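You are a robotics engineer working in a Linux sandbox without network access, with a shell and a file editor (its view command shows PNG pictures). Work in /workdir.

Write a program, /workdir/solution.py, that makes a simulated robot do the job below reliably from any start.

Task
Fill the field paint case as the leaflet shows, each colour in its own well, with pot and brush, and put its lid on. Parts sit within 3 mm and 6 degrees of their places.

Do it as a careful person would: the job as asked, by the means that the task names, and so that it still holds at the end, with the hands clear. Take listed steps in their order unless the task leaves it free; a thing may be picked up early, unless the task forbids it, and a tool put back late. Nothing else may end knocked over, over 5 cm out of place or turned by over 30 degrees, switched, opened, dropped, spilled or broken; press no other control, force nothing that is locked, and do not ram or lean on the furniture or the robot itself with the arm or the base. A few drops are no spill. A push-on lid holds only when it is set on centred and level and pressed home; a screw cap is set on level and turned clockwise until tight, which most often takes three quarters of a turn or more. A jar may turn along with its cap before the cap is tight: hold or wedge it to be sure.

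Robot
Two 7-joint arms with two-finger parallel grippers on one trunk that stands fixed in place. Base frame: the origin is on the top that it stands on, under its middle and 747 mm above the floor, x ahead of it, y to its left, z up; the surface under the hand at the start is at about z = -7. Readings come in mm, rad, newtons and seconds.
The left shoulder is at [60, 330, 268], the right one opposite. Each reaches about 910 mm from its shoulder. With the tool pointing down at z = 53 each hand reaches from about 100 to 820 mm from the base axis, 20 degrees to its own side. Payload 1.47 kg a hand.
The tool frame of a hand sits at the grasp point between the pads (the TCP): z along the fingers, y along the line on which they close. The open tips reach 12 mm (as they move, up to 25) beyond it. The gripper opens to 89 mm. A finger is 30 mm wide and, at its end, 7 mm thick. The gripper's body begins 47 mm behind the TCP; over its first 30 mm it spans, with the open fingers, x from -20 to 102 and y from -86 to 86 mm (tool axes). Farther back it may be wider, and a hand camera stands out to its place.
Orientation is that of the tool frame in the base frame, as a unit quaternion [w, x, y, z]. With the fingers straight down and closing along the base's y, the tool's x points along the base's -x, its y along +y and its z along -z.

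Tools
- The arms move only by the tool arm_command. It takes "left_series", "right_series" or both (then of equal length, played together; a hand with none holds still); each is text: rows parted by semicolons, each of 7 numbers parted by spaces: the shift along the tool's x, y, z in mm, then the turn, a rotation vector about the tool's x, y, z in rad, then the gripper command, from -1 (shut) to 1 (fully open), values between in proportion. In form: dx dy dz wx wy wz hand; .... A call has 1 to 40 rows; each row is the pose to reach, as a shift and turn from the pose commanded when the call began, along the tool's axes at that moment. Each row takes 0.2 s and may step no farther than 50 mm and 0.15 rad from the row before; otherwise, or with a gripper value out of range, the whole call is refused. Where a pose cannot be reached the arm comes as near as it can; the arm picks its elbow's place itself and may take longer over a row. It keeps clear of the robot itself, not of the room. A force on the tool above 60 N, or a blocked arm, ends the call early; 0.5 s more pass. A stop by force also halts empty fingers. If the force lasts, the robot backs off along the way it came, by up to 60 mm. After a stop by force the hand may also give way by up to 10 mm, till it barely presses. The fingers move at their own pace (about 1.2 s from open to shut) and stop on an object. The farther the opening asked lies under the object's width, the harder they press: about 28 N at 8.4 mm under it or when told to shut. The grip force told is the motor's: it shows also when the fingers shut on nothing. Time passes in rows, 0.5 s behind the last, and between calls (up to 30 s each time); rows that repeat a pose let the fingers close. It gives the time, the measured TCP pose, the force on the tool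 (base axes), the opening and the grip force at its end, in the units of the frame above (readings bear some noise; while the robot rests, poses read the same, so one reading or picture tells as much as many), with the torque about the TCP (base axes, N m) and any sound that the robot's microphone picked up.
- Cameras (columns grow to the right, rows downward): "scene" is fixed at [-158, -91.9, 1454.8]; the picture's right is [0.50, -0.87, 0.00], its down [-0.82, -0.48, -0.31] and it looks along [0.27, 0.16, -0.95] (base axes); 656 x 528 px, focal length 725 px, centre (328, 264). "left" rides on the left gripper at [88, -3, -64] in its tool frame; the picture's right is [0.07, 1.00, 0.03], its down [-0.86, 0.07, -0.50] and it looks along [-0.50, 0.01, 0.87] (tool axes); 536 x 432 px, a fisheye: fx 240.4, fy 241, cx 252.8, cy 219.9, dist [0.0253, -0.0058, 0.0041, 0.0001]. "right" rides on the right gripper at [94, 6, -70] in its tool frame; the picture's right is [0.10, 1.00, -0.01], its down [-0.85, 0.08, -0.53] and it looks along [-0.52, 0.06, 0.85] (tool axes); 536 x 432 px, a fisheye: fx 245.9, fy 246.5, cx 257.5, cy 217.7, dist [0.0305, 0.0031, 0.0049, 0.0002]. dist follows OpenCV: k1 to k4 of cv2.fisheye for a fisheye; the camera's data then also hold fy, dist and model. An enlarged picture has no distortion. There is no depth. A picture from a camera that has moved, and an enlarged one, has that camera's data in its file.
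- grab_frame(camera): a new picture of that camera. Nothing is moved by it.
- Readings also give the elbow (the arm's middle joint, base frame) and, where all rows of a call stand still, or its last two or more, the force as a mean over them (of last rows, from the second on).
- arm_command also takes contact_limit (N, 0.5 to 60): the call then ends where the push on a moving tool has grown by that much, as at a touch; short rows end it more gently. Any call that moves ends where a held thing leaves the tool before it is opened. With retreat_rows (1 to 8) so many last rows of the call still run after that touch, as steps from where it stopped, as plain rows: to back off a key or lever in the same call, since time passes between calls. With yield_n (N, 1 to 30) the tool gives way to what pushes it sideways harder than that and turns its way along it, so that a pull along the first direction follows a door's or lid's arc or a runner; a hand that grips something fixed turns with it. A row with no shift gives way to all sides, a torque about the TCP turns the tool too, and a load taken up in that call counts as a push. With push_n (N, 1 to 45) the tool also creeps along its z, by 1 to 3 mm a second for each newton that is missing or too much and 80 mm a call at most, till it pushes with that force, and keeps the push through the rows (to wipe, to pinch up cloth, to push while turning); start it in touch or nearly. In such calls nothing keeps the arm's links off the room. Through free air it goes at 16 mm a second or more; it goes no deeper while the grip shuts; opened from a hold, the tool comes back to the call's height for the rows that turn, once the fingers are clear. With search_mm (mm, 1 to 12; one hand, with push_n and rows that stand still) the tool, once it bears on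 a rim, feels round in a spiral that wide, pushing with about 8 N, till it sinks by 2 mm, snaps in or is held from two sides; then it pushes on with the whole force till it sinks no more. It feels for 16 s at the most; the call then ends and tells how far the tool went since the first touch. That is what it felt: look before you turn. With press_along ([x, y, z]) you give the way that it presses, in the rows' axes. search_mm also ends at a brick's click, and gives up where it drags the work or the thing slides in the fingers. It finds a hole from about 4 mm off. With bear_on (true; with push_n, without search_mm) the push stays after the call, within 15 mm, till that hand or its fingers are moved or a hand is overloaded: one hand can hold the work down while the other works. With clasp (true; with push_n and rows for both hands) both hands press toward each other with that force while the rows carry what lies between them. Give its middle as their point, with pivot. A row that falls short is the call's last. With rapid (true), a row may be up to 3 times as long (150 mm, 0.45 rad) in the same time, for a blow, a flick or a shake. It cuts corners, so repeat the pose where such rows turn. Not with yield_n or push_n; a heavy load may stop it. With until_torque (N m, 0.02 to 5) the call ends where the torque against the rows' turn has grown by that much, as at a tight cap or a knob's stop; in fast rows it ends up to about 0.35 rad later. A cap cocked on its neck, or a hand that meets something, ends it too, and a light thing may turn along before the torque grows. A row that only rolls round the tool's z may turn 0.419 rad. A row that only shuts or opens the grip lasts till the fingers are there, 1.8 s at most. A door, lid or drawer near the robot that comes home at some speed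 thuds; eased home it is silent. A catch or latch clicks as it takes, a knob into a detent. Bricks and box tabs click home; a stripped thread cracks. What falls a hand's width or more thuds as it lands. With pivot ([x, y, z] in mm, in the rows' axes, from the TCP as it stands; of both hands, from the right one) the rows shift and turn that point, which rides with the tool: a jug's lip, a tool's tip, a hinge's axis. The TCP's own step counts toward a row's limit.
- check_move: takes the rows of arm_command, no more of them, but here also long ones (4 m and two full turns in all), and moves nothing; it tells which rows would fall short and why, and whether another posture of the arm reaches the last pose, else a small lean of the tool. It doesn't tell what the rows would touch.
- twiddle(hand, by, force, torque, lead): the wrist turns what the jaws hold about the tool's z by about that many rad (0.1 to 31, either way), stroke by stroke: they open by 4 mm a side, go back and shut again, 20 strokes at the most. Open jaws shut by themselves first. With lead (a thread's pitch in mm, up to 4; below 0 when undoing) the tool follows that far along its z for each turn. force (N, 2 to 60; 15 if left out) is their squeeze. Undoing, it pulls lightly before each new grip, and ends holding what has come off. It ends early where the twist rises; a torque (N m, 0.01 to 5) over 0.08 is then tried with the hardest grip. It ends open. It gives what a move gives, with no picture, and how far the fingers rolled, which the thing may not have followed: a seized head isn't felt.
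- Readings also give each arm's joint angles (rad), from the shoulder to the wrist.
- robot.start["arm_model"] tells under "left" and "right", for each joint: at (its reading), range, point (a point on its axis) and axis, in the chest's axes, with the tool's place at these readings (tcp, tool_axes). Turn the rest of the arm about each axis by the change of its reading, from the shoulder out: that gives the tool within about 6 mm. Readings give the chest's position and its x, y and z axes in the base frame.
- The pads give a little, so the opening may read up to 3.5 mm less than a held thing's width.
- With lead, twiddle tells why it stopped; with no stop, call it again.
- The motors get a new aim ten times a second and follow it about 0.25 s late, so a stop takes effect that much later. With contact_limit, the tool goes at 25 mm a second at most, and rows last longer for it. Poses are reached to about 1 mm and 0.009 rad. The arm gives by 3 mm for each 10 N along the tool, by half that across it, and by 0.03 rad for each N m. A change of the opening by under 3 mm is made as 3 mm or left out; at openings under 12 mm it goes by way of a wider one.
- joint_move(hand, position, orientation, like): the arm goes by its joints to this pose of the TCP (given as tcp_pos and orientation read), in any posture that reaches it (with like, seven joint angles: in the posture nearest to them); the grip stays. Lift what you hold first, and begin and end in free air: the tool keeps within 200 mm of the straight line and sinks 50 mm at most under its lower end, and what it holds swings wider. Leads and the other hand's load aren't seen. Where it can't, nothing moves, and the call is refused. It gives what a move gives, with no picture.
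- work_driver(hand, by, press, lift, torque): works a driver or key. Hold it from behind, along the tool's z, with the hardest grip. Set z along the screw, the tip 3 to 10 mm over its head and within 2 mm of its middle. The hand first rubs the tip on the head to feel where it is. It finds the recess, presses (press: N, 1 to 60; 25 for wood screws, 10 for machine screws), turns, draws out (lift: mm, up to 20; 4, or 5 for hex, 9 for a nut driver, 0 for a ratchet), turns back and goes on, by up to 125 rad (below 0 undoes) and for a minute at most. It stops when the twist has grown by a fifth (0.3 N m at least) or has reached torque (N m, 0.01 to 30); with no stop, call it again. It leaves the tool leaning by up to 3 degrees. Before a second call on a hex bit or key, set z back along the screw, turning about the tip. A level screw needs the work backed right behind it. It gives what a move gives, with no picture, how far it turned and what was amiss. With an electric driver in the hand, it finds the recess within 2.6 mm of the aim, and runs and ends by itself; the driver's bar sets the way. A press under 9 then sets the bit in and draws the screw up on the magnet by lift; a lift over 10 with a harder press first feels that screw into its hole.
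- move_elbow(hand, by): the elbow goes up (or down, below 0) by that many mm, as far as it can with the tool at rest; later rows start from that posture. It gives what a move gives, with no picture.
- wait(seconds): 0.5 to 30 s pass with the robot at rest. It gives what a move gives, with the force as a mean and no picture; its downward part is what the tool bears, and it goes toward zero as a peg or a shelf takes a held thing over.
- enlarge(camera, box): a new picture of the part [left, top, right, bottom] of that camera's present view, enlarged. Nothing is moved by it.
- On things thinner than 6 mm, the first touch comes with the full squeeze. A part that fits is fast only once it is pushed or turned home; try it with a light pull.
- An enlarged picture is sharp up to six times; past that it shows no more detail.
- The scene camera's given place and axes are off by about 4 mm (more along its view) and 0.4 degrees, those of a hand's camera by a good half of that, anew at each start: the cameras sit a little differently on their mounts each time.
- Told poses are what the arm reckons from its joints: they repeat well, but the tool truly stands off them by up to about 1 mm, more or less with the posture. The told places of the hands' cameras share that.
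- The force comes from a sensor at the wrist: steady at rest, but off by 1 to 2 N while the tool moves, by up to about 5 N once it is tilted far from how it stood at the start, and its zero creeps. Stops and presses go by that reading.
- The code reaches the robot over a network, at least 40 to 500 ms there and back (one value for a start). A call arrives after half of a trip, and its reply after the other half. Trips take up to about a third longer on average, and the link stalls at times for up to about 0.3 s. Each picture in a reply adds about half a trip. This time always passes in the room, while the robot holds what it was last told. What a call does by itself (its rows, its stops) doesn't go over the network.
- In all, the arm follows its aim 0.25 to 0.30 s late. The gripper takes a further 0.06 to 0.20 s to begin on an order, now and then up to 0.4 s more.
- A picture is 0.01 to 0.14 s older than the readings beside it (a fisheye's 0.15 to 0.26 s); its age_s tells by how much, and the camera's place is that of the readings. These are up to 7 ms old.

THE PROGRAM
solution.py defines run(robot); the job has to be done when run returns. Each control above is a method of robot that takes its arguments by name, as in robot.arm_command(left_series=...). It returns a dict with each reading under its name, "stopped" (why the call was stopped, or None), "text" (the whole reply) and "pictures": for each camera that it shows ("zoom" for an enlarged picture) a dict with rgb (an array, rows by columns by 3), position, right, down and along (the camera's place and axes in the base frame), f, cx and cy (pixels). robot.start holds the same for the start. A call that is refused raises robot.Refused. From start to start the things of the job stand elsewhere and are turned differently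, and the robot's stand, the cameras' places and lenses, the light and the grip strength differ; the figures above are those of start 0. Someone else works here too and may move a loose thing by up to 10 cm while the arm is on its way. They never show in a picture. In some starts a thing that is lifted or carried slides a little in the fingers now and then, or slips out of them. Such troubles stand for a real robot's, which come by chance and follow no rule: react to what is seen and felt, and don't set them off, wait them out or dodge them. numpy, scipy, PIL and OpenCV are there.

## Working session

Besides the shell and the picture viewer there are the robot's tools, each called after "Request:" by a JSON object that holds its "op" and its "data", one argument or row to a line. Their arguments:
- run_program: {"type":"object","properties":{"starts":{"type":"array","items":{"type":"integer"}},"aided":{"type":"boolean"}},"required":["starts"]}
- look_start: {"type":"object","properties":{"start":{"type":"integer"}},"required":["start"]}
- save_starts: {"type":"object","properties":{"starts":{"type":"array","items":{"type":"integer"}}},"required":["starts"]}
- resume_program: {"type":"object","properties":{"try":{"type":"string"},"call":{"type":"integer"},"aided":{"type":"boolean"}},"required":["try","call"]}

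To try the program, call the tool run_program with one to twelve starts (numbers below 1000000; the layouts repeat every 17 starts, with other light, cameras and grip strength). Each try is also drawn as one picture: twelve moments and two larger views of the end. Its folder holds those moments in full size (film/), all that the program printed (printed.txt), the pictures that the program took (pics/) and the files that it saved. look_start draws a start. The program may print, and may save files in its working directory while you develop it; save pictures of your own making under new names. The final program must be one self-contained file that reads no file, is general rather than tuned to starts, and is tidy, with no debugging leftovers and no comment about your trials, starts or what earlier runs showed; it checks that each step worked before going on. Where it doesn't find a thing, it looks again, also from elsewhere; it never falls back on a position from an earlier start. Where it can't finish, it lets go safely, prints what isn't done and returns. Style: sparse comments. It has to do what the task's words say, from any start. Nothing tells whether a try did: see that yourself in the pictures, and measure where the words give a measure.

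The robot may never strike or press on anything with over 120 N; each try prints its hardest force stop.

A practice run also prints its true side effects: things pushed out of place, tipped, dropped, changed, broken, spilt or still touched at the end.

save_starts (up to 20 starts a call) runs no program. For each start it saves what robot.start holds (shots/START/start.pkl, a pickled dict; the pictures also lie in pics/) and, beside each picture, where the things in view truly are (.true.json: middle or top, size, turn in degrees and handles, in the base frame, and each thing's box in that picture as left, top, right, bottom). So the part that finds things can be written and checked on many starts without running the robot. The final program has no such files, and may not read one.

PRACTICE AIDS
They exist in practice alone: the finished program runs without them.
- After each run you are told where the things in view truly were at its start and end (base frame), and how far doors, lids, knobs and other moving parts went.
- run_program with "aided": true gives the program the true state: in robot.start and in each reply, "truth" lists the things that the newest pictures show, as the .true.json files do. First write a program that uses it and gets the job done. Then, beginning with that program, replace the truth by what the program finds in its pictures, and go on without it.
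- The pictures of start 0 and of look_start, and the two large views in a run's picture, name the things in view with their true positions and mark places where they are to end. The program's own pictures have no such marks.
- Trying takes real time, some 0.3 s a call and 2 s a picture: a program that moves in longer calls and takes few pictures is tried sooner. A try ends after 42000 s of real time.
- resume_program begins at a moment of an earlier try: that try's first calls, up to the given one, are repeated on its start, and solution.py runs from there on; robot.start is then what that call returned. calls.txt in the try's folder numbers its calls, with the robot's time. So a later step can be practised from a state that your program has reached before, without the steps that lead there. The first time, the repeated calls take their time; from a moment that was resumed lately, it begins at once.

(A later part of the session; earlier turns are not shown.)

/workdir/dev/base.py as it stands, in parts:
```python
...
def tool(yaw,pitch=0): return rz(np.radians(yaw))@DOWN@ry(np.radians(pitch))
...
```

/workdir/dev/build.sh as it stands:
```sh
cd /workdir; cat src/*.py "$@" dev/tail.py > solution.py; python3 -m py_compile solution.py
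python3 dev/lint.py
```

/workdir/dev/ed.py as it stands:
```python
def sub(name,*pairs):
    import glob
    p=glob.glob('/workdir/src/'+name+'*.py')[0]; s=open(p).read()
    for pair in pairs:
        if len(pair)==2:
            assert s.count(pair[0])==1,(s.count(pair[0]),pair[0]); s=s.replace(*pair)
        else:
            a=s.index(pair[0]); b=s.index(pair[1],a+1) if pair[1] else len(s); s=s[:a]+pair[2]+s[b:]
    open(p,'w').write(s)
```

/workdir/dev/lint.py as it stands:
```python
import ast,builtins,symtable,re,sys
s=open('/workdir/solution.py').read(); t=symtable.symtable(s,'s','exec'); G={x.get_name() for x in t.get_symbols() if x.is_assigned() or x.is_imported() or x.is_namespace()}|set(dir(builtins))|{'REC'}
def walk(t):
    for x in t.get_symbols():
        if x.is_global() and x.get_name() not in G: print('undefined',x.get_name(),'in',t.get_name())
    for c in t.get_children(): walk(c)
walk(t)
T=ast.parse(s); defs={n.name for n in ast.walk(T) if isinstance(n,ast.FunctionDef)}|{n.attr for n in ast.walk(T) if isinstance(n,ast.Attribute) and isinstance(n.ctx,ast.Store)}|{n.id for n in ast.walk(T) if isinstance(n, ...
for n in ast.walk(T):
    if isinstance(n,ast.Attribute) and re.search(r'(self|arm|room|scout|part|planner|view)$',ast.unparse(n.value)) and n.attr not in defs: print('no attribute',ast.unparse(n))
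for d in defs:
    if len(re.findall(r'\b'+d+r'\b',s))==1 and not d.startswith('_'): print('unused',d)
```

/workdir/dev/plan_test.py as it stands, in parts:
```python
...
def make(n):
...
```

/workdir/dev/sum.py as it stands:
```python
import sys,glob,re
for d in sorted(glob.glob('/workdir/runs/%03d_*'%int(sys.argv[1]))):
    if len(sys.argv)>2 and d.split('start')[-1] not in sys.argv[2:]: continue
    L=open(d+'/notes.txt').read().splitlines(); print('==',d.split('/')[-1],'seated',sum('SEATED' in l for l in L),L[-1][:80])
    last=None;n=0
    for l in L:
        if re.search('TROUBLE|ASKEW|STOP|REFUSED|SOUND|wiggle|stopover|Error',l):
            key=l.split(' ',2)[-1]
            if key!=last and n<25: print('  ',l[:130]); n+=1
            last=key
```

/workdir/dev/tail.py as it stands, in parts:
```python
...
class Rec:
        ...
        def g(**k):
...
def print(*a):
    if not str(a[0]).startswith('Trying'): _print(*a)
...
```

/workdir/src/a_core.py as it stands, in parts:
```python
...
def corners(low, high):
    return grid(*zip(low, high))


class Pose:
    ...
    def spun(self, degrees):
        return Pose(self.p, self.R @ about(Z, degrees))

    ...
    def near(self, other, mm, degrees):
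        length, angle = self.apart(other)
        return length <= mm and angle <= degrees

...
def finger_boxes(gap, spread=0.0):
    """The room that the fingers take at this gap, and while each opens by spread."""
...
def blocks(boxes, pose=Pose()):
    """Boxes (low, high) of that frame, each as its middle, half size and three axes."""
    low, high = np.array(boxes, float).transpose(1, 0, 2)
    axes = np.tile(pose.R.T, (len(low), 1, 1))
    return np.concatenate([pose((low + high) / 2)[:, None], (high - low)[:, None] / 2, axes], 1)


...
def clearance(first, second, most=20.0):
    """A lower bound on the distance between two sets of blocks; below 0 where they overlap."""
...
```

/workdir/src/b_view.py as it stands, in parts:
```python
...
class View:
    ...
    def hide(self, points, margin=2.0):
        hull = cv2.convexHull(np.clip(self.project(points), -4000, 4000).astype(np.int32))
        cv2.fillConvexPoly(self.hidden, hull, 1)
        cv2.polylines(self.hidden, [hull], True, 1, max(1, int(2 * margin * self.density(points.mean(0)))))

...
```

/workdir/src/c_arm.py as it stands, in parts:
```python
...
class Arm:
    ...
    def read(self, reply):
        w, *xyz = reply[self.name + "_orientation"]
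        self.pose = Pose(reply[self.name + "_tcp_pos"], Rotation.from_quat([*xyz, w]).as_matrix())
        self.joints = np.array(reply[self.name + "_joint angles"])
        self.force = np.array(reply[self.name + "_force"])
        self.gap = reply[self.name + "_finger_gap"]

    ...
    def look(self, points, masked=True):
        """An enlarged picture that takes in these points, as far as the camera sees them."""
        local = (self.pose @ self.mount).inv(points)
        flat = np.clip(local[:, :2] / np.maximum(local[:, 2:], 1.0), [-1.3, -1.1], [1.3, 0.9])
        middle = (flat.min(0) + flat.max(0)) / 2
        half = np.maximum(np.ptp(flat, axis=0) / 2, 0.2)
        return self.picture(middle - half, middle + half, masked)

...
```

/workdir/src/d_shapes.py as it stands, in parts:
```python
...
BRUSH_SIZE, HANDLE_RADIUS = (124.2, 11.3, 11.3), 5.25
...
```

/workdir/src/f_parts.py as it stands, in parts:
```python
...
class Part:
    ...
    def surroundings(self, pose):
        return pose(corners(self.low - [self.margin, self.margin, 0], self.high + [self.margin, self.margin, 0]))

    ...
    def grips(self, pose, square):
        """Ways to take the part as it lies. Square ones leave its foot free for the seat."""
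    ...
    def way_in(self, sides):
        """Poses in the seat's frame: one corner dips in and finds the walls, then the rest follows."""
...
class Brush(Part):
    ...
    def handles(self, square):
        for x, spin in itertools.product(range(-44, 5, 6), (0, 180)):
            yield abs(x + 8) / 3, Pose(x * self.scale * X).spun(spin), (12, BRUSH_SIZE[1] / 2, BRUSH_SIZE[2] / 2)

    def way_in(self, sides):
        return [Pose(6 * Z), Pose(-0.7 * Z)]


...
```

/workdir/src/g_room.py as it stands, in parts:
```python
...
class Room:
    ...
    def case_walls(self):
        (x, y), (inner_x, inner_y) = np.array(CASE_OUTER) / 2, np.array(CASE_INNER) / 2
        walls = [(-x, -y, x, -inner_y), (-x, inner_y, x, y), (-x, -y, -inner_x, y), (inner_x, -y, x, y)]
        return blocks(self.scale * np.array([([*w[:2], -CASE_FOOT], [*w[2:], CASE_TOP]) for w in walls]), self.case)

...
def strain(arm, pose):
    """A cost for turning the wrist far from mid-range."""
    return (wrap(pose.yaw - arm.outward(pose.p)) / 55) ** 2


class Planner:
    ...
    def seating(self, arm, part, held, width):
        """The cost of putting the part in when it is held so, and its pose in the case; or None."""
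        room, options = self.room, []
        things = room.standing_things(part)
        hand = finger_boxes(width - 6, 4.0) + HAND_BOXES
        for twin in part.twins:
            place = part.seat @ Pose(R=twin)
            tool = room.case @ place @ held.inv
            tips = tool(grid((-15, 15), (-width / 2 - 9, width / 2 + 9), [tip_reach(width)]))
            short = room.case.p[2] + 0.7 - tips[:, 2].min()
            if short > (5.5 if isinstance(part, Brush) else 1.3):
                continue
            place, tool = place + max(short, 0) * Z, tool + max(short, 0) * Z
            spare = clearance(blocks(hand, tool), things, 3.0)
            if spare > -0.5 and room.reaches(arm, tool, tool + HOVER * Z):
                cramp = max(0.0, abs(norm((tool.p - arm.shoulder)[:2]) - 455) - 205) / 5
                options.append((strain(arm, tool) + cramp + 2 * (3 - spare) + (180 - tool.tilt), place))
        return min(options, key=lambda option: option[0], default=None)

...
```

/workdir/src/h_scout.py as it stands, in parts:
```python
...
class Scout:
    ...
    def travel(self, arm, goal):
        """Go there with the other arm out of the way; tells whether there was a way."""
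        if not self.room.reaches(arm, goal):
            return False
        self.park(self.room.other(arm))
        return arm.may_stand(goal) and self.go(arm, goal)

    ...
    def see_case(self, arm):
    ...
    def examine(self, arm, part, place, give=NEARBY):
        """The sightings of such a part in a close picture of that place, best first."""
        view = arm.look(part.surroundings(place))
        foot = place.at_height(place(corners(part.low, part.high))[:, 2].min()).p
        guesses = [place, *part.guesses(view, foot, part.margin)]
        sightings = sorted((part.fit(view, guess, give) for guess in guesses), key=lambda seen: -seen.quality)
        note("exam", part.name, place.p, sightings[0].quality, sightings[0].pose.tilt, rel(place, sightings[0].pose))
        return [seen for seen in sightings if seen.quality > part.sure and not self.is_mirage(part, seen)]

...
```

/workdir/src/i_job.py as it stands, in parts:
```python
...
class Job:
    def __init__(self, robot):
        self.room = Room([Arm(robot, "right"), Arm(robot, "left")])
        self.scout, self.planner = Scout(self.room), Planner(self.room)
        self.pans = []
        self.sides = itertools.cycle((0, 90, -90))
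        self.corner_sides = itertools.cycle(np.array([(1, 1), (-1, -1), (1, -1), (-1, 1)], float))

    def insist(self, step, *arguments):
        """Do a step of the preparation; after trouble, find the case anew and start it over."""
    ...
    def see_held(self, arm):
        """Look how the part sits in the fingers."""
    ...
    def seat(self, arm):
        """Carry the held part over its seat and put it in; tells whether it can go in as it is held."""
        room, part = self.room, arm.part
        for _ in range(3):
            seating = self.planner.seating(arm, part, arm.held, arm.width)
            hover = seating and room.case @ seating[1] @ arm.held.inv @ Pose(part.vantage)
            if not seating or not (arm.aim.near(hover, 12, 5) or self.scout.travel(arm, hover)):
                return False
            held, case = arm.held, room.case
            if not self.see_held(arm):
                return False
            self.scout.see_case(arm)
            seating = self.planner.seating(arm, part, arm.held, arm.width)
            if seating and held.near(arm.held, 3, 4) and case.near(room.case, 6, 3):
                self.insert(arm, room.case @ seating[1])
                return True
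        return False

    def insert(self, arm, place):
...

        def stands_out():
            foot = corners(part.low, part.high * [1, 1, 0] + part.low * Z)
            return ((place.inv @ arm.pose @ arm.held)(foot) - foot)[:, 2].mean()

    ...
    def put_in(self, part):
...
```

```bash
cd /workdir && cat > /tmp/e.py <<'E'
exec(open('/workdir/dev/ed.py').read())
sub('f',("""        for x, spin in itertools.product(range(-44, 5, 6), (0, 180)):
            yield abs(x + 8) / 3, Pose(""",'''        """The hand's camera tells the brush's place best from the side of its tip."""
        half = 12, BRUSH_SIZE[1] / 2, BRUSH_SIZE[2] / 2
        for x, (spin, cost) in itertools.product(range(-44, 5, 6), ((180, 0), (0, 20))):
            yield cost + abs(x + 8) / 3, Pose('''),
(".spun(spin), (12, BRUSH_SIZE[1] / 2, BRUSH_SIZE[2] / 2)",".spun(spin), half"))
sub('g',("""                options.append((strain(arm, tool) + cramp + 2 * (3 - spare) + (180 - tool.tilt), place))""",
"""                at_hand = arm.part is part and arm.aim.near(tool, 90, 20)
                options.append((strain(arm, tool) + cramp + 2 * (3 - spare) + (180 - tool.tilt) - 5 * at_hand, place))"""))
sub('h',("""        view = arm.look(part.surroundings(place))
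        foot""","""        view = arm.look(part.surroundings(place))
        for other in self.room.parts:
            if other.seated and other is not part and type(other) is type(part):
                view.hide(self.room.place(other)(corners(other.high * [-1, -1, 1], other.high)), 1.0)
        foot"""))
sub('i',("        room, part = self.room, arm.part\n        for _ in range(3):","        def stands_out():",'''        room, part, steady = self.room, arm.part, False
        for _ in range(4):
            seating = self.planner.seating(arm, part, arm.held, arm.width)
            if seating is None:
                break
            place, held, case = room.case @ seating[1], arm.held, room.case
            hover = place @ held.inv @ Pose(part.vantage)
            there = arm.aim.near(hover, 12, 6)
            if steady and there:
                self.insert(arm, place)
                return True
            if not (there or self.scout.travel(arm, hover)) or not self.see_held(arm):
                break
            self.scout.see_case(arm)
            steady = held.near(arm.held, 3, 4) and case.near(room.case, 6, 3)
        return False

    def choose_way_in(self, arm, place):
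        """The corners take turns to go first, where the fingers have room by the walls."""
        def spare(way):
            fingers = np.concatenate([blocks(finger_boxes(arm.gap), pose) for pose in way])
            return clearance(fingers, self.room.case_walls(), 0.5)

        self.corner_sides = np.roll(self.corner_sides, 1, 0)
        ways = [[place @ pose @ arm.held.inv for pose in arm.part.way_in(sides)] for sides in self.corner_sides]
        ways.sort(key=spare, reverse=True)
        return next(filter(arm.can_follow, ways), ways[0])

    def insert(self, arm, place):
        part = arm.part
        entry, *path = self.choose_way_in(arm, place)

'''),
("itertools.cycle(np.array([(1, 1), (-1, -1), (1, -1), (-1, 1)], float))","np.array([(1, 1), (-1, -1), (1, -1), (-1, 1)], float)"),
("""        for _ in range(3):
            for part in contents:
                self.put_in(part)
            self.insist(""","""        for last_round in (False, False, False, True):
            for part in contents:
                self.put_in(part)
            if not last_round:
                self.insist("""))
E
python /tmp/e.py && sh dev/build.sh && cat > /tmp/m.py <<'E'
exec(open('/workdir/dev/plan_test.py').read().split("if __name__")[0])
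for n in (2,7,13):
    room=make(n); print(room.scale)
    for k in (0,3,6):
        p=room.parts[k]; g=next(g for g in p.grips(Pose(),True)); place=room.case@p.seat
        print(k,[round(float(clearance(np.concatenate([blocks(finger_boxes(g.width),place@q@g.tool) for q in p.way_in(s)]),room.case_walls(),5)),1) for s in np.array([(1, 1), (-1, -1), (1, -1), (-1, 1)], float)])
E
python /tmp/m.py
```

```text
1.016260162601626
0 [-0.2, 2.0, 2.0, -0.2]
3 [-0.2, 2.0, 2.0, -0.2]
6 [5.0, 2.6, 5.0, 2.6]
0.9878048780487805
0 [-0.7, 1.5, 1.5, -0.7]
3 [-0.7, 1.5, 1.5, -0.7]
6 [4.7, 2.0, 4.7, 2.0]
1.0
0 [-0.5, 1.7, 1.7, -0.5]
3 [-0.5, 1.7, 1.7, -0.5]
6 [5.0, 2.2, 5.0, 2.2]
```

Request:
{"op": "run_program", "data": {
  "starts": [20,21,22,23,25,26,27,29,31,32,33,34],
  "aided": true
}}

```text
start 20: the program ran to its end; ended at 1172 s after 800 calls; force stops 0; side effects: none; picture: runs/026_start20/film.png
truly, at the start (base frame, mm): large yellow paint pan middle [233.0, -176.0, 10.0], turned -52.0 degrees; large orange paint pan middle [299.0, 305.0, 10.0], turned 5.0 degrees; large red paint pan middle [109.0, 70.0, 0.0], turned 79.0 degrees; large pink paint pan middle [206.0, 263.0, 10.0], turned -130.0 degrees; large purple paint pan middle [115.0, -179.0, 0.0], turned 153.0 degrees; large blue paint pan middle [250.0, 332.0, 10.0], turned 104.0 degrees; large teal paint pan middle [225.0, 183.0, 10.0], turned -78.0 degrees; large green paint pan middle [230.0, -300.0, 0.0], turned 165.0 degrees; large beige paint pan middle [299.0, -181.0, 10.0], turned 10.0 degrees; large brown paint pan middle [169.0, 366.0, 0.0], turned 101.0 degrees; large grey paint pan middle [159.0, 30.0, 0.0], turned 7.0 degrees; large black paint pan middle [376.0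, -329.0, 10.0], turned 121.0 degrees; steel water pot middle [354.0, 240.0, 14.0], turned 51.0 degrees; red travel brush middle [402.0, 131.0, 16.0], turned -80.0 degrees; paint case lid middle [476.0, -249.0, 19.0], turned -80.0 degrees; field paint case middle [288.0, 3.0, 18.0], turned -80.0 degrees
truly, at the end (base frame, mm): large yellow paint pan middle [315.0, 110.0, 15.0], turned -81.0 degrees; large orange paint pan middle [320.0, 83.0, 15.0], turned -81.0 degrees; large red paint pan middle [324.0, 57.0, 15.0], turned -80.0 degrees; large pink paint pan middle [329.0, 30.0, 15.0], turned -81.0 degrees; large purple paint pan middle [333.0, 3.0, 15.0], turned -81.0 degrees; large blue paint pan middle [338.0, -23.0, 15.0], turned 99.0 degrees; large teal paint pan middle [266.0, 101.0, 15.0], turned -81.0 degrees; large green paint pan middle [270.0, 75.0, 15.0], turned -81.0 degrees; large beige paint pan middle [274.0, 48.0, 15.0], turned 99.0 degrees; large brown paint pan middle [278.0, 22.0, 15.0], turned -81.0 degrees; large grey paint pan middle [283.0, -5.0, 15.0], turned -81.0 degrees; large black paint pan middle [288.0, -32.0, 15.0], turned -80.0 degrees; steel water pot middle [321.0, -77.0, 19.0], turned 27.0 degrees; red travel brush middle [236.0, 28.0, 15.0], turned -80.0 degrees; paint case lid middle [291.0, 5.0, 40.0], turned -81.0 degrees; teal t-shirt middle [283.0, 577.0, 24.0], its own corners (two of the hem, then the upper outer ends) [[202.0, 584.0, -5.0], [277.0, 547.0, -2.0], [286.0, 491.0, -5.0], [213.0, 655.0, -5.0]], the middle of its top edge [384.0, 570.0, 3.0], 18% lying open
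Done: the case is filled and its lid is on.
real 1218 s, cpu 42 s, 269 MB

start 21: the program ran to its end; ended at 1031 s after 1039 calls; force stops 0; side effects: none; picture: runs/026_start21/film.png
truly, at the start (base frame, mm): large yellow paint pan middle [389.0, 401.0, 0.0], turned 159.0 degrees; large orange paint pan middle [370.0, 269.0, 10.0], turned 69.0 degrees; large red paint pan middle [217.0, 200.0, 0.0], turned 163.0 degrees; large pink paint pan middle [230.0, -280.0, 10.0], turned 127.0 degrees; large purple paint pan middle [60.0, -137.0, 0.0], turned -80.0 degrees; large blue paint pan middle [188.0, 126.0, 0.0], turned -58.0 degrees; large teal paint pan middle [249.0, -357.0, 10.0], turned 13.0 degrees; large green paint pan middle [229.0, -167.0, 10.0], turned -103.0 degrees; large beige paint pan middle [119.0, -155.0, 0.0], turned -150.0 degrees; large brown paint pan middle [298.0, 346.0, 10.0], turned -120.0 degrees; large grey paint pan middle [192.0, 24.0, 0.0], turned 75.0 degrees; large black paint pan middle [395.0, 308.0, 10.0], turned 151.0 degrees; steel water pot middle [528.0, 263.0, 14.0], turned -63.0 degrees; red travel brush middle [450.0, 114.0, 15.0], turned 83.0 degrees; paint case lid middle [408.0, -262.0, 19.0], turned 83.0 degrees; paint case leaflet middle [626.0, -124.0, 127.0], turned -97.0 degrees
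truly, at the end (base frame, mm): large yellow paint pan middle [364.0, 114.0, 15.0], turned 84.0 degrees; large orange paint pan middle [362.0, 88.0, 15.0], turned -96.0 degrees; large red paint pan middle [359.0, 62.0, 15.0], turned -96.0 degrees; large pink paint pan middle [356.0, 36.0, 15.0], turned -96.0 degrees; large purple paint pan middle [354.0, 10.0, 15.0], turned -95.0 degrees; large blue paint pan middle [351.0, -16.0, 15.0], turned -95.0 degrees; large teal paint pan middle [315.0, 119.0, 15.0], turned -96.0 degrees; large green paint pan middle [313.0, 93.0, 15.0], turned -96.0 degrees; large beige paint pan middle [310.0, 67.0, 15.0], turned -96.0 degrees; large brown paint pan middle [307.0, 41.0, 15.0], turned 84.0 degrees; large grey paint pan middle [304.0, 15.0, 15.0], turned 84.0 degrees; large black paint pan middle [301.0, -11.0, 15.0], turned 84.0 degrees; steel water pot middle [321.0, -62.0, 19.0], turned -132.0 degrees; red travel brush middle [269.0, 58.0, 15.0], turned -96.0 degrees; paint case lid middle [314.0, 23.0, 40.0], turned 84.0 degrees; folded teal t-shirt middle [213.0, 722.0, 25.0], turned -96.0 degrees
Done: the case is filled and its lid is on.
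real 1176 s, cpu 40 s, 283 MB

start 22: the program ran to its end; ended at 833 s after 785 calls; force stops 0; side effects: none; picture: runs/026_start22/film.png
truly, at the start (base frame, mm): large yellow paint pan middle [264.0, 305.0, 11.0], turned -152.0 degrees; large orange paint pan middle [297.0, 218.0, 11.0], turned -67.0 degrees; large red paint pan middle [117.0, 101.0, 0.0], turned 67.0 degrees; large pink paint pan middle [198.0, -206.0, 0.0], turned 164.0 degrees; large purple paint pan middle [348.0, 212.0, 11.0], turned 167.0 degrees; large blue paint pan middle [163.0, 179.0, 0.0], turned 122.0 degrees; large teal paint pan middle [318.0, -373.0, 11.0], turned 41.0 degrees; large green paint pan middle [103.0, -229.0, 0.0], turned 116.0 degrees; large beige paint pan middle [191.0, -117.0, 0.0], turned 173.0 degrees; large brown paint pan middle [178.0, 251.0, 11.0], turned -153.0 degrees; large grey paint pan middle [336.0, -231.0, 11.0], turned -111.0 degrees; large black paint pan middle [336.0, -275.0, 11.0], turned -98.0 degrees; steel water pot middle [387.0, 311.0, 15.0], turned 26.0 degrees; red travel brush middle [426.0, 118.0, 14.0], turned 111.0 degrees; paint case lid middle [463.0, -286.0, 20.0], turned 103.0 degrees; paint work board middle [369.0, -42.0, 5.0], turned -83.0 degrees
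truly, at the end (base frame, mm): large yellow paint pan middle [333.0, 89.0, 16.0], turned -83.0 degrees; large orange paint pan middle [336.0, 62.0, 16.0], turned -83.0 degrees; large red paint pan middle [339.0, 36.0, 16.0], turned 97.0 degrees; large pink paint pan middle [343.0, 9.0, 16.0], turned 97.0 degrees; large purple paint pan middle [346.0, -18.0, 16.0], turned 97.0 degrees; large blue paint pan middle [350.0, -45.0, 16.0], turned -83.0 degrees; large teal paint pan middle [282.0, 83.0, 16.0], turned 97.0 degrees; large green paint pan middle [286.0, 56.0, 16.0], turned -83.0 degrees; large beige paint pan middle [289.0, 30.0, 16.0], turned -83.0 degrees; large brown paint pan middle [293.0, 3.0, 16.0], turned -83.0 degrees; large grey paint pan middle [295.0, -24.0, 16.0], turned -83.0 degrees; large black paint pan middle [299.0, -51.0, 16.0], turned -83.0 degrees; steel water pot middle [329.0, -97.0, 20.0], turned -29.0 degrees; red travel brush middle [250.0, 11.0, 16.0], turned -83.0 degrees; paint case lid middle [304.0, -14.0, 41.0], turned 97.0 degrees; teal t-shirt middle [325.0, 557.0, 24.0], its own corners (two of the hem, then the upper outer ends) [[246.0, 568.0, -4.0], [318.0, 527.0, -1.0], [323.0, 471.0, -5.0], [260.0, 639.0, -5.0]], the middle of its top edge [426.0, 544.0, 3.0], 18% lying open
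Done: the case is filled and its lid is on.
real 977 s, cpu 37 s, 272 MB

start 23: the program ran to its end; ended at 3224 s after 3514 calls; force stops 0; side effects: none; picture: runs/026_start23/film.png
truly, at the start (base frame, mm): large yellow paint pan middle [266.0, 201.0, 12.0], turned 113.0 degrees; large orange paint pan middle [206.0, -156.0, 12.0], turned 120.0 degrees; large red paint pan middle [149.0, 224.0, 2.0], turned -162.0 degrees; large pink paint pan middle [174.0, -10.0, 2.0], turned 100.0 degrees; large purple paint pan middle [399.0, 300.0, 12.0], turned -177.0 degrees; large blue paint pan middle [191.0, -296.0, 12.0], turned 123.0 degrees; large teal paint pan middle [380.0, 235.0, 12.0], turned 73.0 degrees; large green paint pan middle [117.0, -144.0, 2.0], turned -98.0 degrees; large beige paint pan middle [355.0, 327.0, 12.0], turned 118.0 degrees; large brown paint pan middle [130.0, 141.0, 2.0], turned 81.0 degrees; large grey paint pan middle [158.0, -100.0, 2.0], turned 157.0 degrees; large black paint pan middle [180.0, -251.0, 12.0], turned 76.0 degrees; steel water pot middle [557.0, 233.0, 17.0], turned 74.0 degrees; red travel brush middle [456.0, 96.0, 18.0], turned -100.0 degrees; paint case lid middle [392.0, -293.0, 21.0], turned -99.0 degrees; paint case leaflet middle [636.0, -73.0, 128.0], turned -99.0 degrees
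truly, at the end (base frame, mm): large yellow paint pan middle [363.0, 108.0, 17.0], turned 81.0 degrees; large orange paint pan middle [358.0, 81.0, 17.0], turned 81.0 degrees; large red paint pan middle [354.0, 55.0, 17.0], turned -99.0 degrees; large pink paint pan middle [350.0, 27.0, 17.0], turned -99.0 degrees; large purple paint pan middle [345.0, 0.0, 17.0], turned 81.0 degrees; large blue paint pan middle [341.0, -27.0, 17.0], turned -99.0 degrees; large teal paint pan middle [312.0, 116.0, 17.0], turned 81.0 degrees; large green paint pan middle [308.0, 89.0, 17.0], turned -99.0 degrees; large beige paint pan middle [303.0, 62.0, 17.0], turned 81.0 degrees; large brown paint pan middle [299.0, 36.0, 17.0], turned 81.0 degrees; large grey paint pan middle [263.0, -167.0, 12.0], turned -141.0 degrees; large black paint pan middle [290.0, -18.0, 17.0], turned 81.0 degrees; steel water pot middle [308.0, -73.0, 21.0], turned 5.0 degrees; red travel brush middle [260.0, 56.0, 17.0], turned -99.0 degrees; paint case lid middle [392.0, -293.0, 21.0], turned -99.0 degrees; folded teal t-shirt middle [247.0, 711.0, 27.0], turned -99.0 degrees
Not done. Not in place: pan 11, lid
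real 3400 s, cpu 103 s, 327 MB

start 25: the program ran to its end; ended at 945 s after 774 calls; force stops 0; side effects: none; picture: runs/026_start25/film.png
truly, at the start (base frame, mm): large yellow paint pan middle [169.0, 200.0, 1.0], turned 5.0 degrees; large orange paint pan middle [207.0, 143.0, 1.0], turned -131.0 degrees; large red paint pan middle [448.0, 385.0, 11.0], turned 105.0 degrees; large pink paint pan middle [308.0, 310.0, 11.0], turned 75.0 degrees; large purple paint pan middle [179.0, 13.0, 1.0], turned 177.0 degrees; large blue paint pan middle [394.0, 353.0, 11.0], turned -106.0 degrees; large teal paint pan middle [210.0, -182.0, 11.0], turned -95.0 degrees; large green paint pan middle [85.0, -21.0, 1.0], turned -162.0 degrees; large beige paint pan middle [135.0, -31.0, 1.0], turned -154.0 degrees; large brown paint pan middle [212.0, -280.0, 11.0], turned -110.0 degrees; large grey paint pan middle [302.0, 258.0, 11.0], turned 1.0 degrees; large black paint pan middle [207.0, 316.0, 1.0], turned 122.0 degrees; steel water pot middle [496.0, 349.0, 15.0], turned 107.0 degrees; red travel brush middle [471.0, 148.0, 16.0], turned 77.0 degrees; paint case lid middle [377.0, -257.0, 20.0], turned 78.0 degrees; paint case leaflet middle [639.0, -33.0, 127.0], turned -103.0 degrees
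truly, at the end (base frame, mm): large yellow paint pan middle [386.0, 162.0, 16.0], turned -104.0 degrees; large orange paint pan middle [380.0, 136.0, 16.0], turned -103.0 degrees; large red paint pan middle [374.0, 110.0, 16.0], turned 77.0 degrees; large pink paint pan middle [367.0, 84.0, 16.0], turned -103.0 degrees; large purple paint pan middle [361.0, 59.0, 16.0], turned -104.0 degrees; large blue paint pan middle [355.0, 33.0, 16.0], turned 77.0 degrees; large teal paint pan middle [337.0, 175.0, 16.0], turned -104.0 degrees; large green paint pan middle [331.0, 148.0, 16.0], turned -104.0 degrees; large beige paint pan middle [325.0, 122.0, 16.0], turned -104.0 degrees; large brown paint pan middle [318.0, 96.0, 16.0], turned -104.0 degrees; large grey paint pan middle [312.0, 71.0, 16.0], turned -104.0 degrees; large black paint pan middle [306.0, 44.0, 16.0], turned -103.0 degrees; steel water pot middle [319.0, -9.0, 20.0], turned 31.0 degrees; red travel brush middle [281.0, 119.0, 16.0], turned -104.0 degrees; paint case lid middle [323.0, 76.0, 41.0], turned 76.0 degrees; folded teal t-shirt middle [297.0, 776.0, 26.0], turned -102.0 degrees
Done: the case is filled and its lid is on.
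real 1044 s, cpu 38 s, 279 MB

start 26: the program ran to its end; ended at 1102 s after 899 calls; force stops 0; side effects: none; picture: runs/026_start26/film.png
truly, at the start (base frame, mm): large yellow paint pan middle [295.0, 202.0, 8.0], turned 98.0 degrees; large orange paint pan middle [62.0, -177.0, -2.0], turned 11.0 degrees; large red paint pan middle [64.0, 110.0, -2.0], turned 108.0 degrees; large pink paint pan middle [199.0, -242.0, 8.0], turned -58.0 degrees; large purple paint pan middle [236.0, 178.0, 8.0], turned 178.0 degrees; large blue paint pan middle [244.0, 387.0, -2.0], turned -71.0 degrees; large teal paint pan middle [228.0, -296.0, 8.0], turned 100.0 degrees; large green paint pan middle [123.0, -183.0, -2.0], turned -142.0 degrees; large beige paint pan middle [154.0, 50.0, -2.0], turned 159.0 degrees; large brown paint pan middle [247.0, -193.0, 8.0], turned -177.0 degrees; large grey paint pan middle [338.0, 236.0, 8.0], turned 30.0 degrees; large black paint pan middle [360.0, 294.0, 8.0], turned -19.0 degrees; steel water pot middle [464.0, 291.0, 12.0], turned 141.0 degrees; red travel brush middle [410.0, 112.0, 13.0], turned 88.0 degrees; paint case lid middle [392.0, -278.0, 17.0], turned 94.0 degrees; field paint case middle [274.0, 14.0, 15.0], turned -92.0 degrees
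truly, at the end (base frame, mm): large yellow paint pan middle [319.0, 109.0, 13.0], turned 88.0 degrees; large orange paint pan middle [318.0, 83.0, 13.0], turned 88.0 degrees; large red paint pan middle [317.0, 57.0, 13.0], turned -93.0 degrees; large pink paint pan middle [316.0, 30.0, 13.0], turned -91.0 degrees; large purple paint pan middle [315.0, 4.0, 13.0], turned 89.0 degrees; large blue paint pan middle [315.0, -22.0, 13.0], turned 88.0 degrees; large teal paint pan middle [269.0, 111.0, 13.0], turned 88.0 degrees; large green paint pan middle [268.0, 85.0, 13.0], turned -92.0 degrees; large beige paint pan middle [267.0, 58.0, 13.0], turned 89.0 degrees; large brown paint pan middle [267.0, 32.0, 13.0], turned -92.0 degrees; large grey paint pan middle [266.0, 5.0, 13.0], turned -92.0 degrees; large black paint pan middle [265.0, -21.0, 13.0], turned -91.0 degrees; steel water pot middle [288.0, -71.0, 17.0], turned 79.0 degrees; red travel brush middle [227.0, 45.0, 13.0], turned -92.0 degrees; paint case lid middle [275.0, 14.0, 37.0], turned 88.0 degrees; teal t-shirt middle [392.0, 576.0, 22.0], its own corners (two of the hem, then the upper outer ends) [[316.0, 601.0, -7.0], [380.0, 548.0, -4.0], [376.0, 492.0, -7.0], [341.0, 668.0, -7.0]], the middle of its top edge [489.0, 548.0, 1.0], 18% lying open
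Done: the case is filled and its lid is on.
real 1187 s, cpu 51 s, 289 MB

start 27: the program ran to its end; ended at 828 s after 809 calls; force stops 0; side effects: none; picture: runs/026_start27/film.png
truly, at the start (base frame, mm): large yellow paint pan middle [271.0, -120.0, 15.0], turned -58.0 degrees; large orange paint pan middle [167.0, 7.0, 10.0], turned 39.0 degrees; large red paint pan middle [452.0, 368.0, 15.0], turned 148.0 degrees; large pink paint pan middle [223.0, -92.0, 15.0], turned -116.0 degrees; large purple paint pan middle [196.0, -221.0, 15.0], turned -177.0 degrees; large blue paint pan middle [202.0, -27.0, 15.0], turned -138.0 degrees; large teal paint pan middle [165.0, 261.0, 4.0], turned -125.0 degrees; large green paint pan middle [72.0, -48.0, 4.0], turned -45.0 degrees; large beige paint pan middle [466.0, 444.0, 15.0], turned 121.0 degrees; large brown paint pan middle [404.0, 469.0, 15.0], turned 74.0 degrees; large grey paint pan middle [303.0, 490.0, 15.0], turned 20.0 degrees; large black paint pan middle [210.0, 328.0, 4.0], turned -84.0 degrees; steel water pot middle [529.0, 362.0, 19.0], turned -61.0 degrees; red travel brush middle [464.0, 207.0, 21.0], turned -102.0 degrees; paint case lid middle [388.0, -183.0, 24.0], turned 78.0 degrees; paint case leaflet middle [633.0, 26.0, 131.0], turned -102.0 degrees
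truly, at the end (base frame, mm): large yellow paint pan middle [370.0, 221.0, 20.0], turned -102.0 degrees; large orange paint pan middle [365.0, 194.0, 20.0], turned 78.0 degrees; large red paint pan middle [359.0, 166.0, 20.0], turned 78.0 degrees; large pink paint pan middle [353.0, 140.0, 20.0], turned -102.0 degrees; large purple paint pan middle [347.0, 112.0, 20.0], turned 78.0 degrees; large blue paint pan middle [341.0, 86.0, 20.0], turned -102.0 degrees; large teal paint pan middle [319.0, 231.0, 20.0], turned -102.0 degrees; large green paint pan middle [313.0, 205.0, 20.0], turned -102.0 degrees; large beige paint pan middle [307.0, 177.0, 20.0], turned 78.0 degrees; large brown paint pan middle [302.0, 150.0, 20.0], turned 78.0 degrees; large grey paint pan middle [296.0, 123.0, 20.0], turned -102.0 degrees; large black paint pan middle [291.0, 96.0, 20.0], turned 78.0 degrees; steel water pot middle [304.0, 41.0, 24.0], turned -129.0 degrees; red travel brush middle [264.0, 171.0, 20.0], turned -102.0 degrees; paint case lid middle [307.0, 130.0, 46.0], turned 78.0 degrees; folded teal t-shirt middle [272.0, 827.0, 29.0], turned -101.0 degrees
Done: the case is filled and its lid is on.
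real 1002 s, cpu 43 s, 281 MB

start 29: the program ran to its end; ended at 833 s after 711 calls; force stops 0; side effects: none; picture: runs/026_start29/film.png
truly, at the start (base frame, mm): large yellow paint pan middle [304.0, -396.0, 7.0], turned -125.0 degrees; large orange paint pan middle [187.0, -324.0, -4.0], turned -153.0 degrees; large red paint pan middle [319.0, 166.0, 7.0], turned -106.0 degrees; large pink paint pan middle [166.0, 269.0, 7.0], turned 140.0 degrees; large purple paint pan middle [257.0, -340.0, 7.0], turned 121.0 degrees; large blue paint pan middle [104.0, 58.0, -4.0], turned -11.0 degrees; large teal paint pan middle [273.0, -280.0, 7.0], turned 44.0 degrees; large green paint pan middle [173.0, 198.0, 7.0], turned 1.0 degrees; large beige paint pan middle [168.0, -146.0, -4.0], turned -175.0 degrees; large brown paint pan middle [275.0, -225.0, 7.0], turned 88.0 degrees; large grey paint pan middle [255.0, 137.0, 7.0], turned 66.0 degrees; large black paint pan middle [294.0, 255.0, 7.0], turned 47.0 degrees; steel water pot middle [389.0, 177.0, 11.0], turned 98.0 degrees; red travel brush middle [388.0, 75.0, 12.0], turned -80.0 degrees; paint case lid middle [439.0, -308.0, 15.0], turned 110.0 degrees; paint work board middle [347.0, -69.0, 1.0], turned -80.0 degrees
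truly, at the end (base frame, mm): large yellow paint pan middle [305.0, 56.0, 11.0], turned -81.0 degrees; large orange paint pan middle [309.0, 31.0, 11.0], turned -81.0 degrees; large red paint pan middle [313.0, 6.0, 11.0], turned -81.0 degrees; large pink paint pan middle [318.0, -20.0, 11.0], turned -81.0 degrees; large purple paint pan middle [322.0, -46.0, 11.0], turned 99.0 degrees; large blue paint pan middle [326.0, -71.0, 11.0], turned -81.0 degrees; large teal paint pan middle [256.0, 49.0, 11.0], turned 99.0 degrees; large green paint pan middle [260.0, 23.0, 11.0], turned 99.0 degrees; large beige paint pan middle [265.0, -2.0, 11.0], turned -81.0 degrees; large brown paint pan middle [269.0, -28.0, 11.0], turned 99.0 degrees; large grey paint pan middle [273.0, -54.0, 11.0], turned 99.0 degrees; large black paint pan middle [277.0, -80.0, 11.0], turned -81.0 degrees; steel water pot middle [309.0, -124.0, 15.0], turned 77.0 degrees; red travel brush middle [228.0, -22.0, 11.0], turned -81.0 degrees; paint case lid middle [281.0, -44.0, 36.0], turned 99.0 degrees; teal t-shirt middle [270.0, 527.0, 21.0], its own corners (two of the hem, then the upper outer ends) [[190.0, 534.0, -8.0], [265.0, 497.0, -5.0], [273.0, 441.0, -8.0], [201.0, 605.0, -8.0]], the middle of its top edge [372.0, 520.0, 0.0], 18% lying open
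Done: the case is filled and its lid is on.
real 953 s, cpu 33 s, 271 MB

start 31: the program ran to its end; ended at 913 s after 771 calls; force stops 0; side effects: none; picture: runs/026_start31/film.png
truly, at the start (base frame, mm): large yellow paint pan middle [130.0, 566.0, 3.0], turned 106.0 degrees; large orange paint pan middle [106.0, 87.0, 3.0], turned -110.0 degrees; large red paint pan middle [292.0, 179.0, 13.0], turned -144.0 degrees; large pink paint pan middle [365.0, 661.0, 13.0], turned 175.0 degrees; large purple paint pan middle [273.0, 676.0, 13.0], turned -148.0 degrees; large blue paint pan middle [194.0, 523.0, 3.0], turned 76.0 degrees; large teal paint pan middle [258.0, 133.0, 13.0], turned -42.0 degrees; large green paint pan middle [258.0, 612.0, 13.0], turned 161.0 degrees; large beige paint pan middle [156.0, 206.0, 3.0], turned -1.0 degrees; large brown paint pan middle [299.0, 18.0, 13.0], turned 103.0 degrees; large grey paint pan middle [231.0, 77.0, 13.0], turned 177.0 degrees; large black paint pan middle [277.0, 517.0, 13.0], turned 92.0 degrees; steel water pot middle [483.0, 527.0, 17.0], turned 129.0 degrees; red travel brush middle [440.0, 449.0, 18.0], turned 89.0 degrees; paint case lid middle [425.0, 61.0, 22.0], turned 99.0 degrees; paint case leaflet middle [642.0, 307.0, 130.0], turned -91.0 degrees
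truly, at the end (base frame, mm): large yellow paint pan middle [347.0, 446.0, 18.0], turned 89.0 degrees; large orange paint pan middle [347.0, 420.0, 18.0], turned -91.0 degrees; large red paint pan middle [346.0, 394.0, 18.0], turned -91.0 degrees; large pink paint pan middle [345.0, 368.0, 18.0], turned -91.0 degrees; large purple paint pan middle [345.0, 341.0, 18.0], turned -91.0 degrees; large blue paint pan middle [344.0, 314.0, 18.0], turned 89.0 degrees; large teal paint pan middle [297.0, 448.0, 18.0], turned 89.0 degrees; large green paint pan middle [297.0, 421.0, 18.0], turned -91.0 degrees; large beige paint pan middle [296.0, 395.0, 18.0], turned -91.0 degrees; large brown paint pan middle [295.0, 368.0, 18.0], turned -91.0 degrees; large grey paint pan middle [295.0, 342.0, 18.0], turned -91.0 degrees; large black paint pan middle [294.0, 315.0, 18.0], turned -92.0 degrees; steel water pot middle [318.0, 266.0, 22.0], turned 41.0 degrees; red travel brush middle [255.0, 383.0, 18.0], turned -92.0 degrees; paint case lid middle [304.0, 351.0, 43.0], turned 89.0 degrees; field paint case middle [305.0, 350.0, 21.0], turned -91.0 degrees
Done: the case is filled and its lid is on.
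real 1055 s, cpu 41 s, 279 MB

start 32: the program ran to its end; ended at 1237 s after 931 calls; force stops 0; side effects: none; picture: runs/026_start32/film.png
truly, at the start (base frame, mm): large yellow paint pan middle [287.0, 334.0, 13.0], turned -17.0 degrees; large orange paint pan middle [238.0, -257.0, 13.0], turned 31.0 degrees; large red paint pan middle [327.0, 306.0, 13.0], turned 49.0 degrees; large pink paint pan middle [119.0, -210.0, 2.0], turned -6.0 degrees; large purple paint pan middle [304.0, -327.0, 13.0], turned -42.0 degrees; large blue paint pan middle [59.0, 83.0, 2.0], turned 153.0 degrees; large teal paint pan middle [284.0, 253.0, 13.0], turned -44.0 degrees; large green paint pan middle [169.0, -304.0, 2.0], turned -112.0 degrees; large beige paint pan middle [184.0, 314.0, 13.0], turned 22.0 degrees; large brown paint pan middle [244.0, -353.0, 13.0], turned 142.0 degrees; large grey paint pan middle [226.0, -214.0, 13.0], turned -52.0 degrees; large black paint pan middle [234.0, 366.0, 8.0], turned -169.0 degrees; steel water pot middle [358.0, 240.0, 17.0], turned 61.0 degrees; red travel brush middle [401.0, 110.0, 18.0], turned 94.0 degrees; paint case lid middle [440.0, -300.0, 22.0], turned 93.0 degrees; paint case leaflet middle [613.0, -18.0, 129.0], turned -86.0 degrees
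truly, at the end (base frame, mm): large yellow paint pan middle [306.0, 94.0, 18.0], turned -85.0 degrees; large orange paint pan middle [308.0, 67.0, 18.0], turned -86.0 degrees; large red paint pan middle [310.0, 39.0, 18.0], turned -86.0 degrees; large pink paint pan middle [312.0, 11.0, 18.0], turned -86.0 degrees; large purple paint pan middle [314.0, -16.0, 18.0], turned 94.0 degrees; large blue paint pan middle [316.0, -44.0, 18.0], turned 94.0 degrees; large teal paint pan middle [254.0, 90.0, 18.0], turned -86.0 degrees; large green paint pan middle [256.0, 63.0, 18.0], turned 94.0 degrees; large beige paint pan middle [258.0, 35.0, 18.0], turned 94.0 degrees; large brown paint pan middle [260.0, 8.0, 18.0], turned 94.0 degrees; large grey paint pan middle [262.0, -20.0, 18.0], turned -86.0 degrees; large black paint pan middle [264.0, -48.0, 18.0], turned 94.0 degrees; steel water pot middle [294.0, -98.0, 22.0], turned 34.0 degrees; red travel brush middle [217.0, 17.0, 18.0], turned -86.0 degrees; paint case lid middle [271.0, -11.0, 44.0], turned 94.0 degrees; teal t-shirt middle [326.0, 561.0, 26.0], its own corners (two of the hem, then the upper outer ends) [[247.0, 576.0, -2.0], [317.0, 532.0, 1.0], [320.0, 475.0, -3.0], [264.0, 646.0, -3.0]], the middle of its top edge [425.0, 544.0, 5.0], 18% lying open
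Done: the case is filled and its lid is on.
real 1294 s, cpu 53 s, 277 MB

start 33: the program ran to its end; ended at 1039 s after 1004 calls; force stops 0; side effects: none; picture: runs/026_start33/film.png
truly, at the start (base frame, mm): large yellow paint pan middle [156.0, 170.0, 2.0], turned 13.0 degrees; large orange paint pan middle [172.0, -287.0, 13.0], turned -19.0 degrees; large red paint pan middle [73.0, 181.0, 2.0], turned -2.0 degrees; large pink paint pan middle [417.0, 352.0, 13.0], turned -79.0 degrees; large blue paint pan middle [257.0, -156.0, 13.0], turned -88.0 degrees; large teal paint pan middle [441.0, 250.0, 13.0], turned 37.0 degrees; large green paint pan middle [400.0, 191.0, 13.0], turned 12.0 degrees; large beige paint pan middle [244.0, -245.0, 13.0], turned -159.0 degrees; large brown paint pan middle [310.0, 206.0, 13.0], turned -141.0 degrees; large black paint pan middle [243.0, -326.0, 13.0], turned 65.0 degrees; steel water pot middle [504.0, 274.0, 17.0], turned 90.0 degrees; red travel brush middle [455.0, 113.0, 18.0], turned 80.0 degrees; paint case lid middle [397.0, -287.0, 22.0], turned 84.0 degrees; paint case leaflet middle [630.0, -63.0, 128.0], turned -100.0 degrees; paint work board middle [362.0, -16.0, 6.0], turned -100.0 degrees; field paint case middle [300.0, 30.0, 20.0], turned -100.0 degrees
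truly, at the end (base frame, mm): large yellow paint pan middle [362.0, 121.0, 17.0], turned -100.0 degrees; large orange paint pan middle [357.0, 95.0, 17.0], turned -100.0 degrees; large red paint pan middle [352.0, 67.0, 17.0], turned -99.0 degrees; large pink paint pan middle [348.0, 40.0, 17.0], turned -101.0 degrees; large purple paint pan middle [343.0, 13.0, 17.0], turned -100.0 degrees; large blue paint pan middle [338.0, -14.0, 17.0], turned -100.0 degrees; large teal paint pan middle [311.0, 130.0, 17.0], turned -100.0 degrees; large green paint pan middle [306.0, 103.0, 17.0], turned -100.0 degrees; large beige paint pan middle [302.0, 76.0, 17.0], turned -100.0 degrees; large brown paint pan middle [296.0, 49.0, 17.0], turned 80.0 degrees; large grey paint pan middle [291.0, 22.0, 17.0], turned 80.0 degrees; large black paint pan middle [287.0, -6.0, 17.0], turned 80.0 degrees; steel water pot middle [304.0, -60.0, 22.0], turned 18.0 degrees; red travel brush middle [258.0, 69.0, 17.0], turned -100.0 degrees; paint case lid middle [302.0, 30.0, 43.0], turned 80.0 degrees; folded teal t-shirt middle [243.0, 726.0, 27.0], turned -99.0 degrees
Done: the case is filled and its lid is on.
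real 1194 s, cpu 55 s, 278 MB

start 34: the program ran to its end; ended at 810 s after 768 calls; force stops 0; side effects: none; picture: runs/026_start34/film.png
truly, at the start (base frame, mm): large yellow paint pan middle [131.0, 149.0, -1.0], turned 134.0 degrees; large orange paint pan middle [308.0, 295.0, 10.0], turned -134.0 degrees; large red paint pan middle [309.0, 205.0, 10.0], turned 67.0 degrees; large pink paint pan middle [265.0, -250.0, 10.0], turned -129.0 degrees; large purple paint pan middle [219.0, -309.0, 10.0], turned -14.0 degrees; large blue paint pan middle [186.0, 231.0, 7.0], turned -86.0 degrees; large teal paint pan middle [293.0, -126.0, 10.0], turned -165.0 degrees; large green paint pan middle [85.0, -115.0, -1.0], turned 13.0 degrees; large beige paint pan middle [103.0, -185.0, -1.0], turned -125.0 degrees; large brown paint pan middle [243.0, 408.0, 8.0], turned -47.0 degrees; large grey paint pan middle [170.0, -76.0, -1.0], turned 156.0 degrees; large black paint pan middle [359.0, 411.0, 6.0], turned 133.0 degrees; steel water pot middle [447.0, 307.0, 14.0], turned -21.0 degrees; red travel brush middle [420.0, 151.0, 15.0], turned 89.0 degrees; paint case lid middle [432.0, -238.0, 19.0], turned 90.0 degrees; paint case leaflet middle [621.0, 5.0, 125.0], turned -91.0 degrees
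truly, at the end (base frame, mm): large yellow paint pan middle [323.0, 150.0, 14.0], turned 90.0 degrees; large orange paint pan middle [322.0, 123.0, 14.0], turned 90.0 degrees; large red paint pan middle [322.0, 95.0, 14.0], turned -90.0 degrees; large pink paint pan middle [322.0, 68.0, 14.0], turned -90.0 degrees; large purple paint pan middle [322.0, 41.0, 14.0], turned -90.0 degrees; large blue paint pan middle [321.0, 13.0, 14.0], turned 90.0 degrees; large teal paint pan middle [271.0, 151.0, 14.0], turned -90.0 degrees; large green paint pan middle [271.0, 123.0, 14.0], turned 90.0 degrees; large beige paint pan middle [271.0, 96.0, 14.0], turned -90.0 degrees; large brown paint pan middle [271.0, 69.0, 14.0], turned -90.0 degrees; large grey paint pan middle [270.0, 42.0, 14.0], turned -90.0 degrees; large black paint pan middle [270.0, 14.0, 14.0], turned 90.0 degrees; steel water pot middle [294.0, -36.0, 19.0], turned -81.0 degrees; red travel brush middle [228.0, 82.0, 14.0], turned -90.0 degrees; paint case lid middle [280.0, 50.0, 40.0], turned 90.0 degrees; teal t-shirt middle [388.0, 609.0, 23.0], its own corners (two of the hem, then the upper outer ends) [[311.0, 632.0, -6.0], [376.0, 581.0, -3.0], [374.0, 524.0, -6.0], [335.0, 699.0, -6.0]], the middle of its top edge [486.0, 583.0, 2.0], 18% lying open
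Done: the case is filled and its lid is on.
real 958 s, cpu 38 s, 275 MB
```

```bash
cd /workdir; cp solution.py dev/sol_026.py; python dev/sum.py 26 23 | head -14; grep "pan 11" runs/026_start23/notes.txt | head -22 | cut -c1-140
```

```text
== 026_start23 seated 13 #3505 t3212 stopover [ 262.84 -166.76   33.21] 180.00 1.14
   #210 t192 stopover [ 262.91 -166.63   33.37] 180.00 0.36
   #245 t223 stopover [ 263.12 -166.41   33.79] 180.00 0.72
   #280 t257 stopover [ 262.92 -166.54   33.94] 180.00 0.96
   #315 t288 stopover [ 262.73 -166.52   34.17] 180.00 0.80
   #350 t320 stopover [ 263.3  -166.24   33.99] 180.00 0.90
   #385 t351 stopover [ 263.01 -166.4    34.34] 180.00 0.70
   #420 t382 stopover [ 263.06 -166.45   33.82] 180.00 1.01
   #494 t451 stopover [283.25 218.94  38.5 ] 160.00 0.56
   #536 t499 stopover [280.12 211.17  34.05] 180.00 1.17
   #577 t544 stopover [280.15 211.15  33.87] 180.00 1.09
   #618 t591 stopover [280.04 210.96  33.76] 180.00 0.92
   #659 t638 stopover [279.94 210.86  33.95] 180.00 1.07
   #700 t685 stopover [280.02 211.16  33.68] 180.00 0.81
#150 t131 assign pan 11 [ 158.79 -100.03    1.18] 0.00 0.82 [0.65 0.67 0.7 ] [0.56 0.58 0.64]
#1392 t1385 grip pan 11 right 6.82 33.19 8.00 [ -2.   0. -23.   0.   0.   0.]
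#1400 t1394 exam pan 11 [ 158.79 -100.03    1.18] 0.84 0.88 [-0.3 -0.7  2.3 -0.1  0.9  0. ]
#1410 t1404 held pan 11 0.61 [-1.5  0.   1.8 -0.1 -0.7 -0. ] 33.20
#1413 t1405 held pan 11 0.61 [-0.   0.   0.  -0.4  0.  -0.3] 33.20
#1427 t1419 exam pan 11 [ 263.53 -165.88   13.97] 0.84 1.01 [ 0.  -0.1  0.2  0.5  1.6  0.3]
#1429 t1419 grip pan 11 right 4.09 33.19 8.00 [ -2.   0. -23.   0.   0.   0.]
#1435 t1424 exam pan 11 [ 262.32 -166.79   12.06] 0.84 0.99 [-1.6  0.1  2.6  0.1  1.   0.1]
#1445 t1433 held pan 11 0.61 [-1.6 -0.   2.5 -0.2 -0.8 -0.1] 33.20
#1448 t1434 held pan 11 0.61 [-0.2  0.   0.2  0.1  0.2  0. ] 33.20
#1462 t1449 exam pan 11 [ 264.05 -165.81   14.3 ] 0.84 1.01 [ 0.2 -0.  -0.2  0.1  1.5  0. ]
#1464 t1449 grip pan 11 right 4.09 33.19 8.00 [ -2.   0. -23.   0.   0.   0.]
#1470 t1455 exam pan 11 [ 262.77 -166.79   12.06] 0.84 0.99 [-1.  -0.2  1.1  0.1  1.   0.1]
#1480 t1464 held pan 11 0.61 [-1.5  0.   1.9  0.1 -0.5  0.1] 33.20
#1483 t1465 held pan 11 0.61 [-0.   0.   0.  -0.2 -0.  -0.2] 33.20
#1497 t1479 exam pan 11 [ 263.73 -165.93   13.93] 0.84 0.97 [0.1 0.1 0.2 0.2 1.5 0.1]
#1499 t1479 grip pan 11 right 4.09 33.19 8.00 [ -2.   0. -23.   0.   0.   0.]
#1505 t1484 exam pan 11 [ 262.6  -166.94   12.06] 0.84 1.03 [-1.7 -0.   2.4  0.1  1.   0.1]
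#1515 t1493 held pan 11 0.60 [-1.6  0.   2.  -0.  -0.7  0.1] 33.20
#1518 t1494 held pan 11 0.60 [-0.1 -0.   0.1 -0.1  0.1 -0. ] 33.20
#1532 t1508 exam pan 11 [ 264.12 -165.8    13.73] 0.84 0.98 [ 0.4  0.   0.3  0.2  1.6 -0. ]
#1534 t1508 grip pan 11 right 4.09 33.19 8.00 [ -2.   0. -23.   0.   0.   0.]
```

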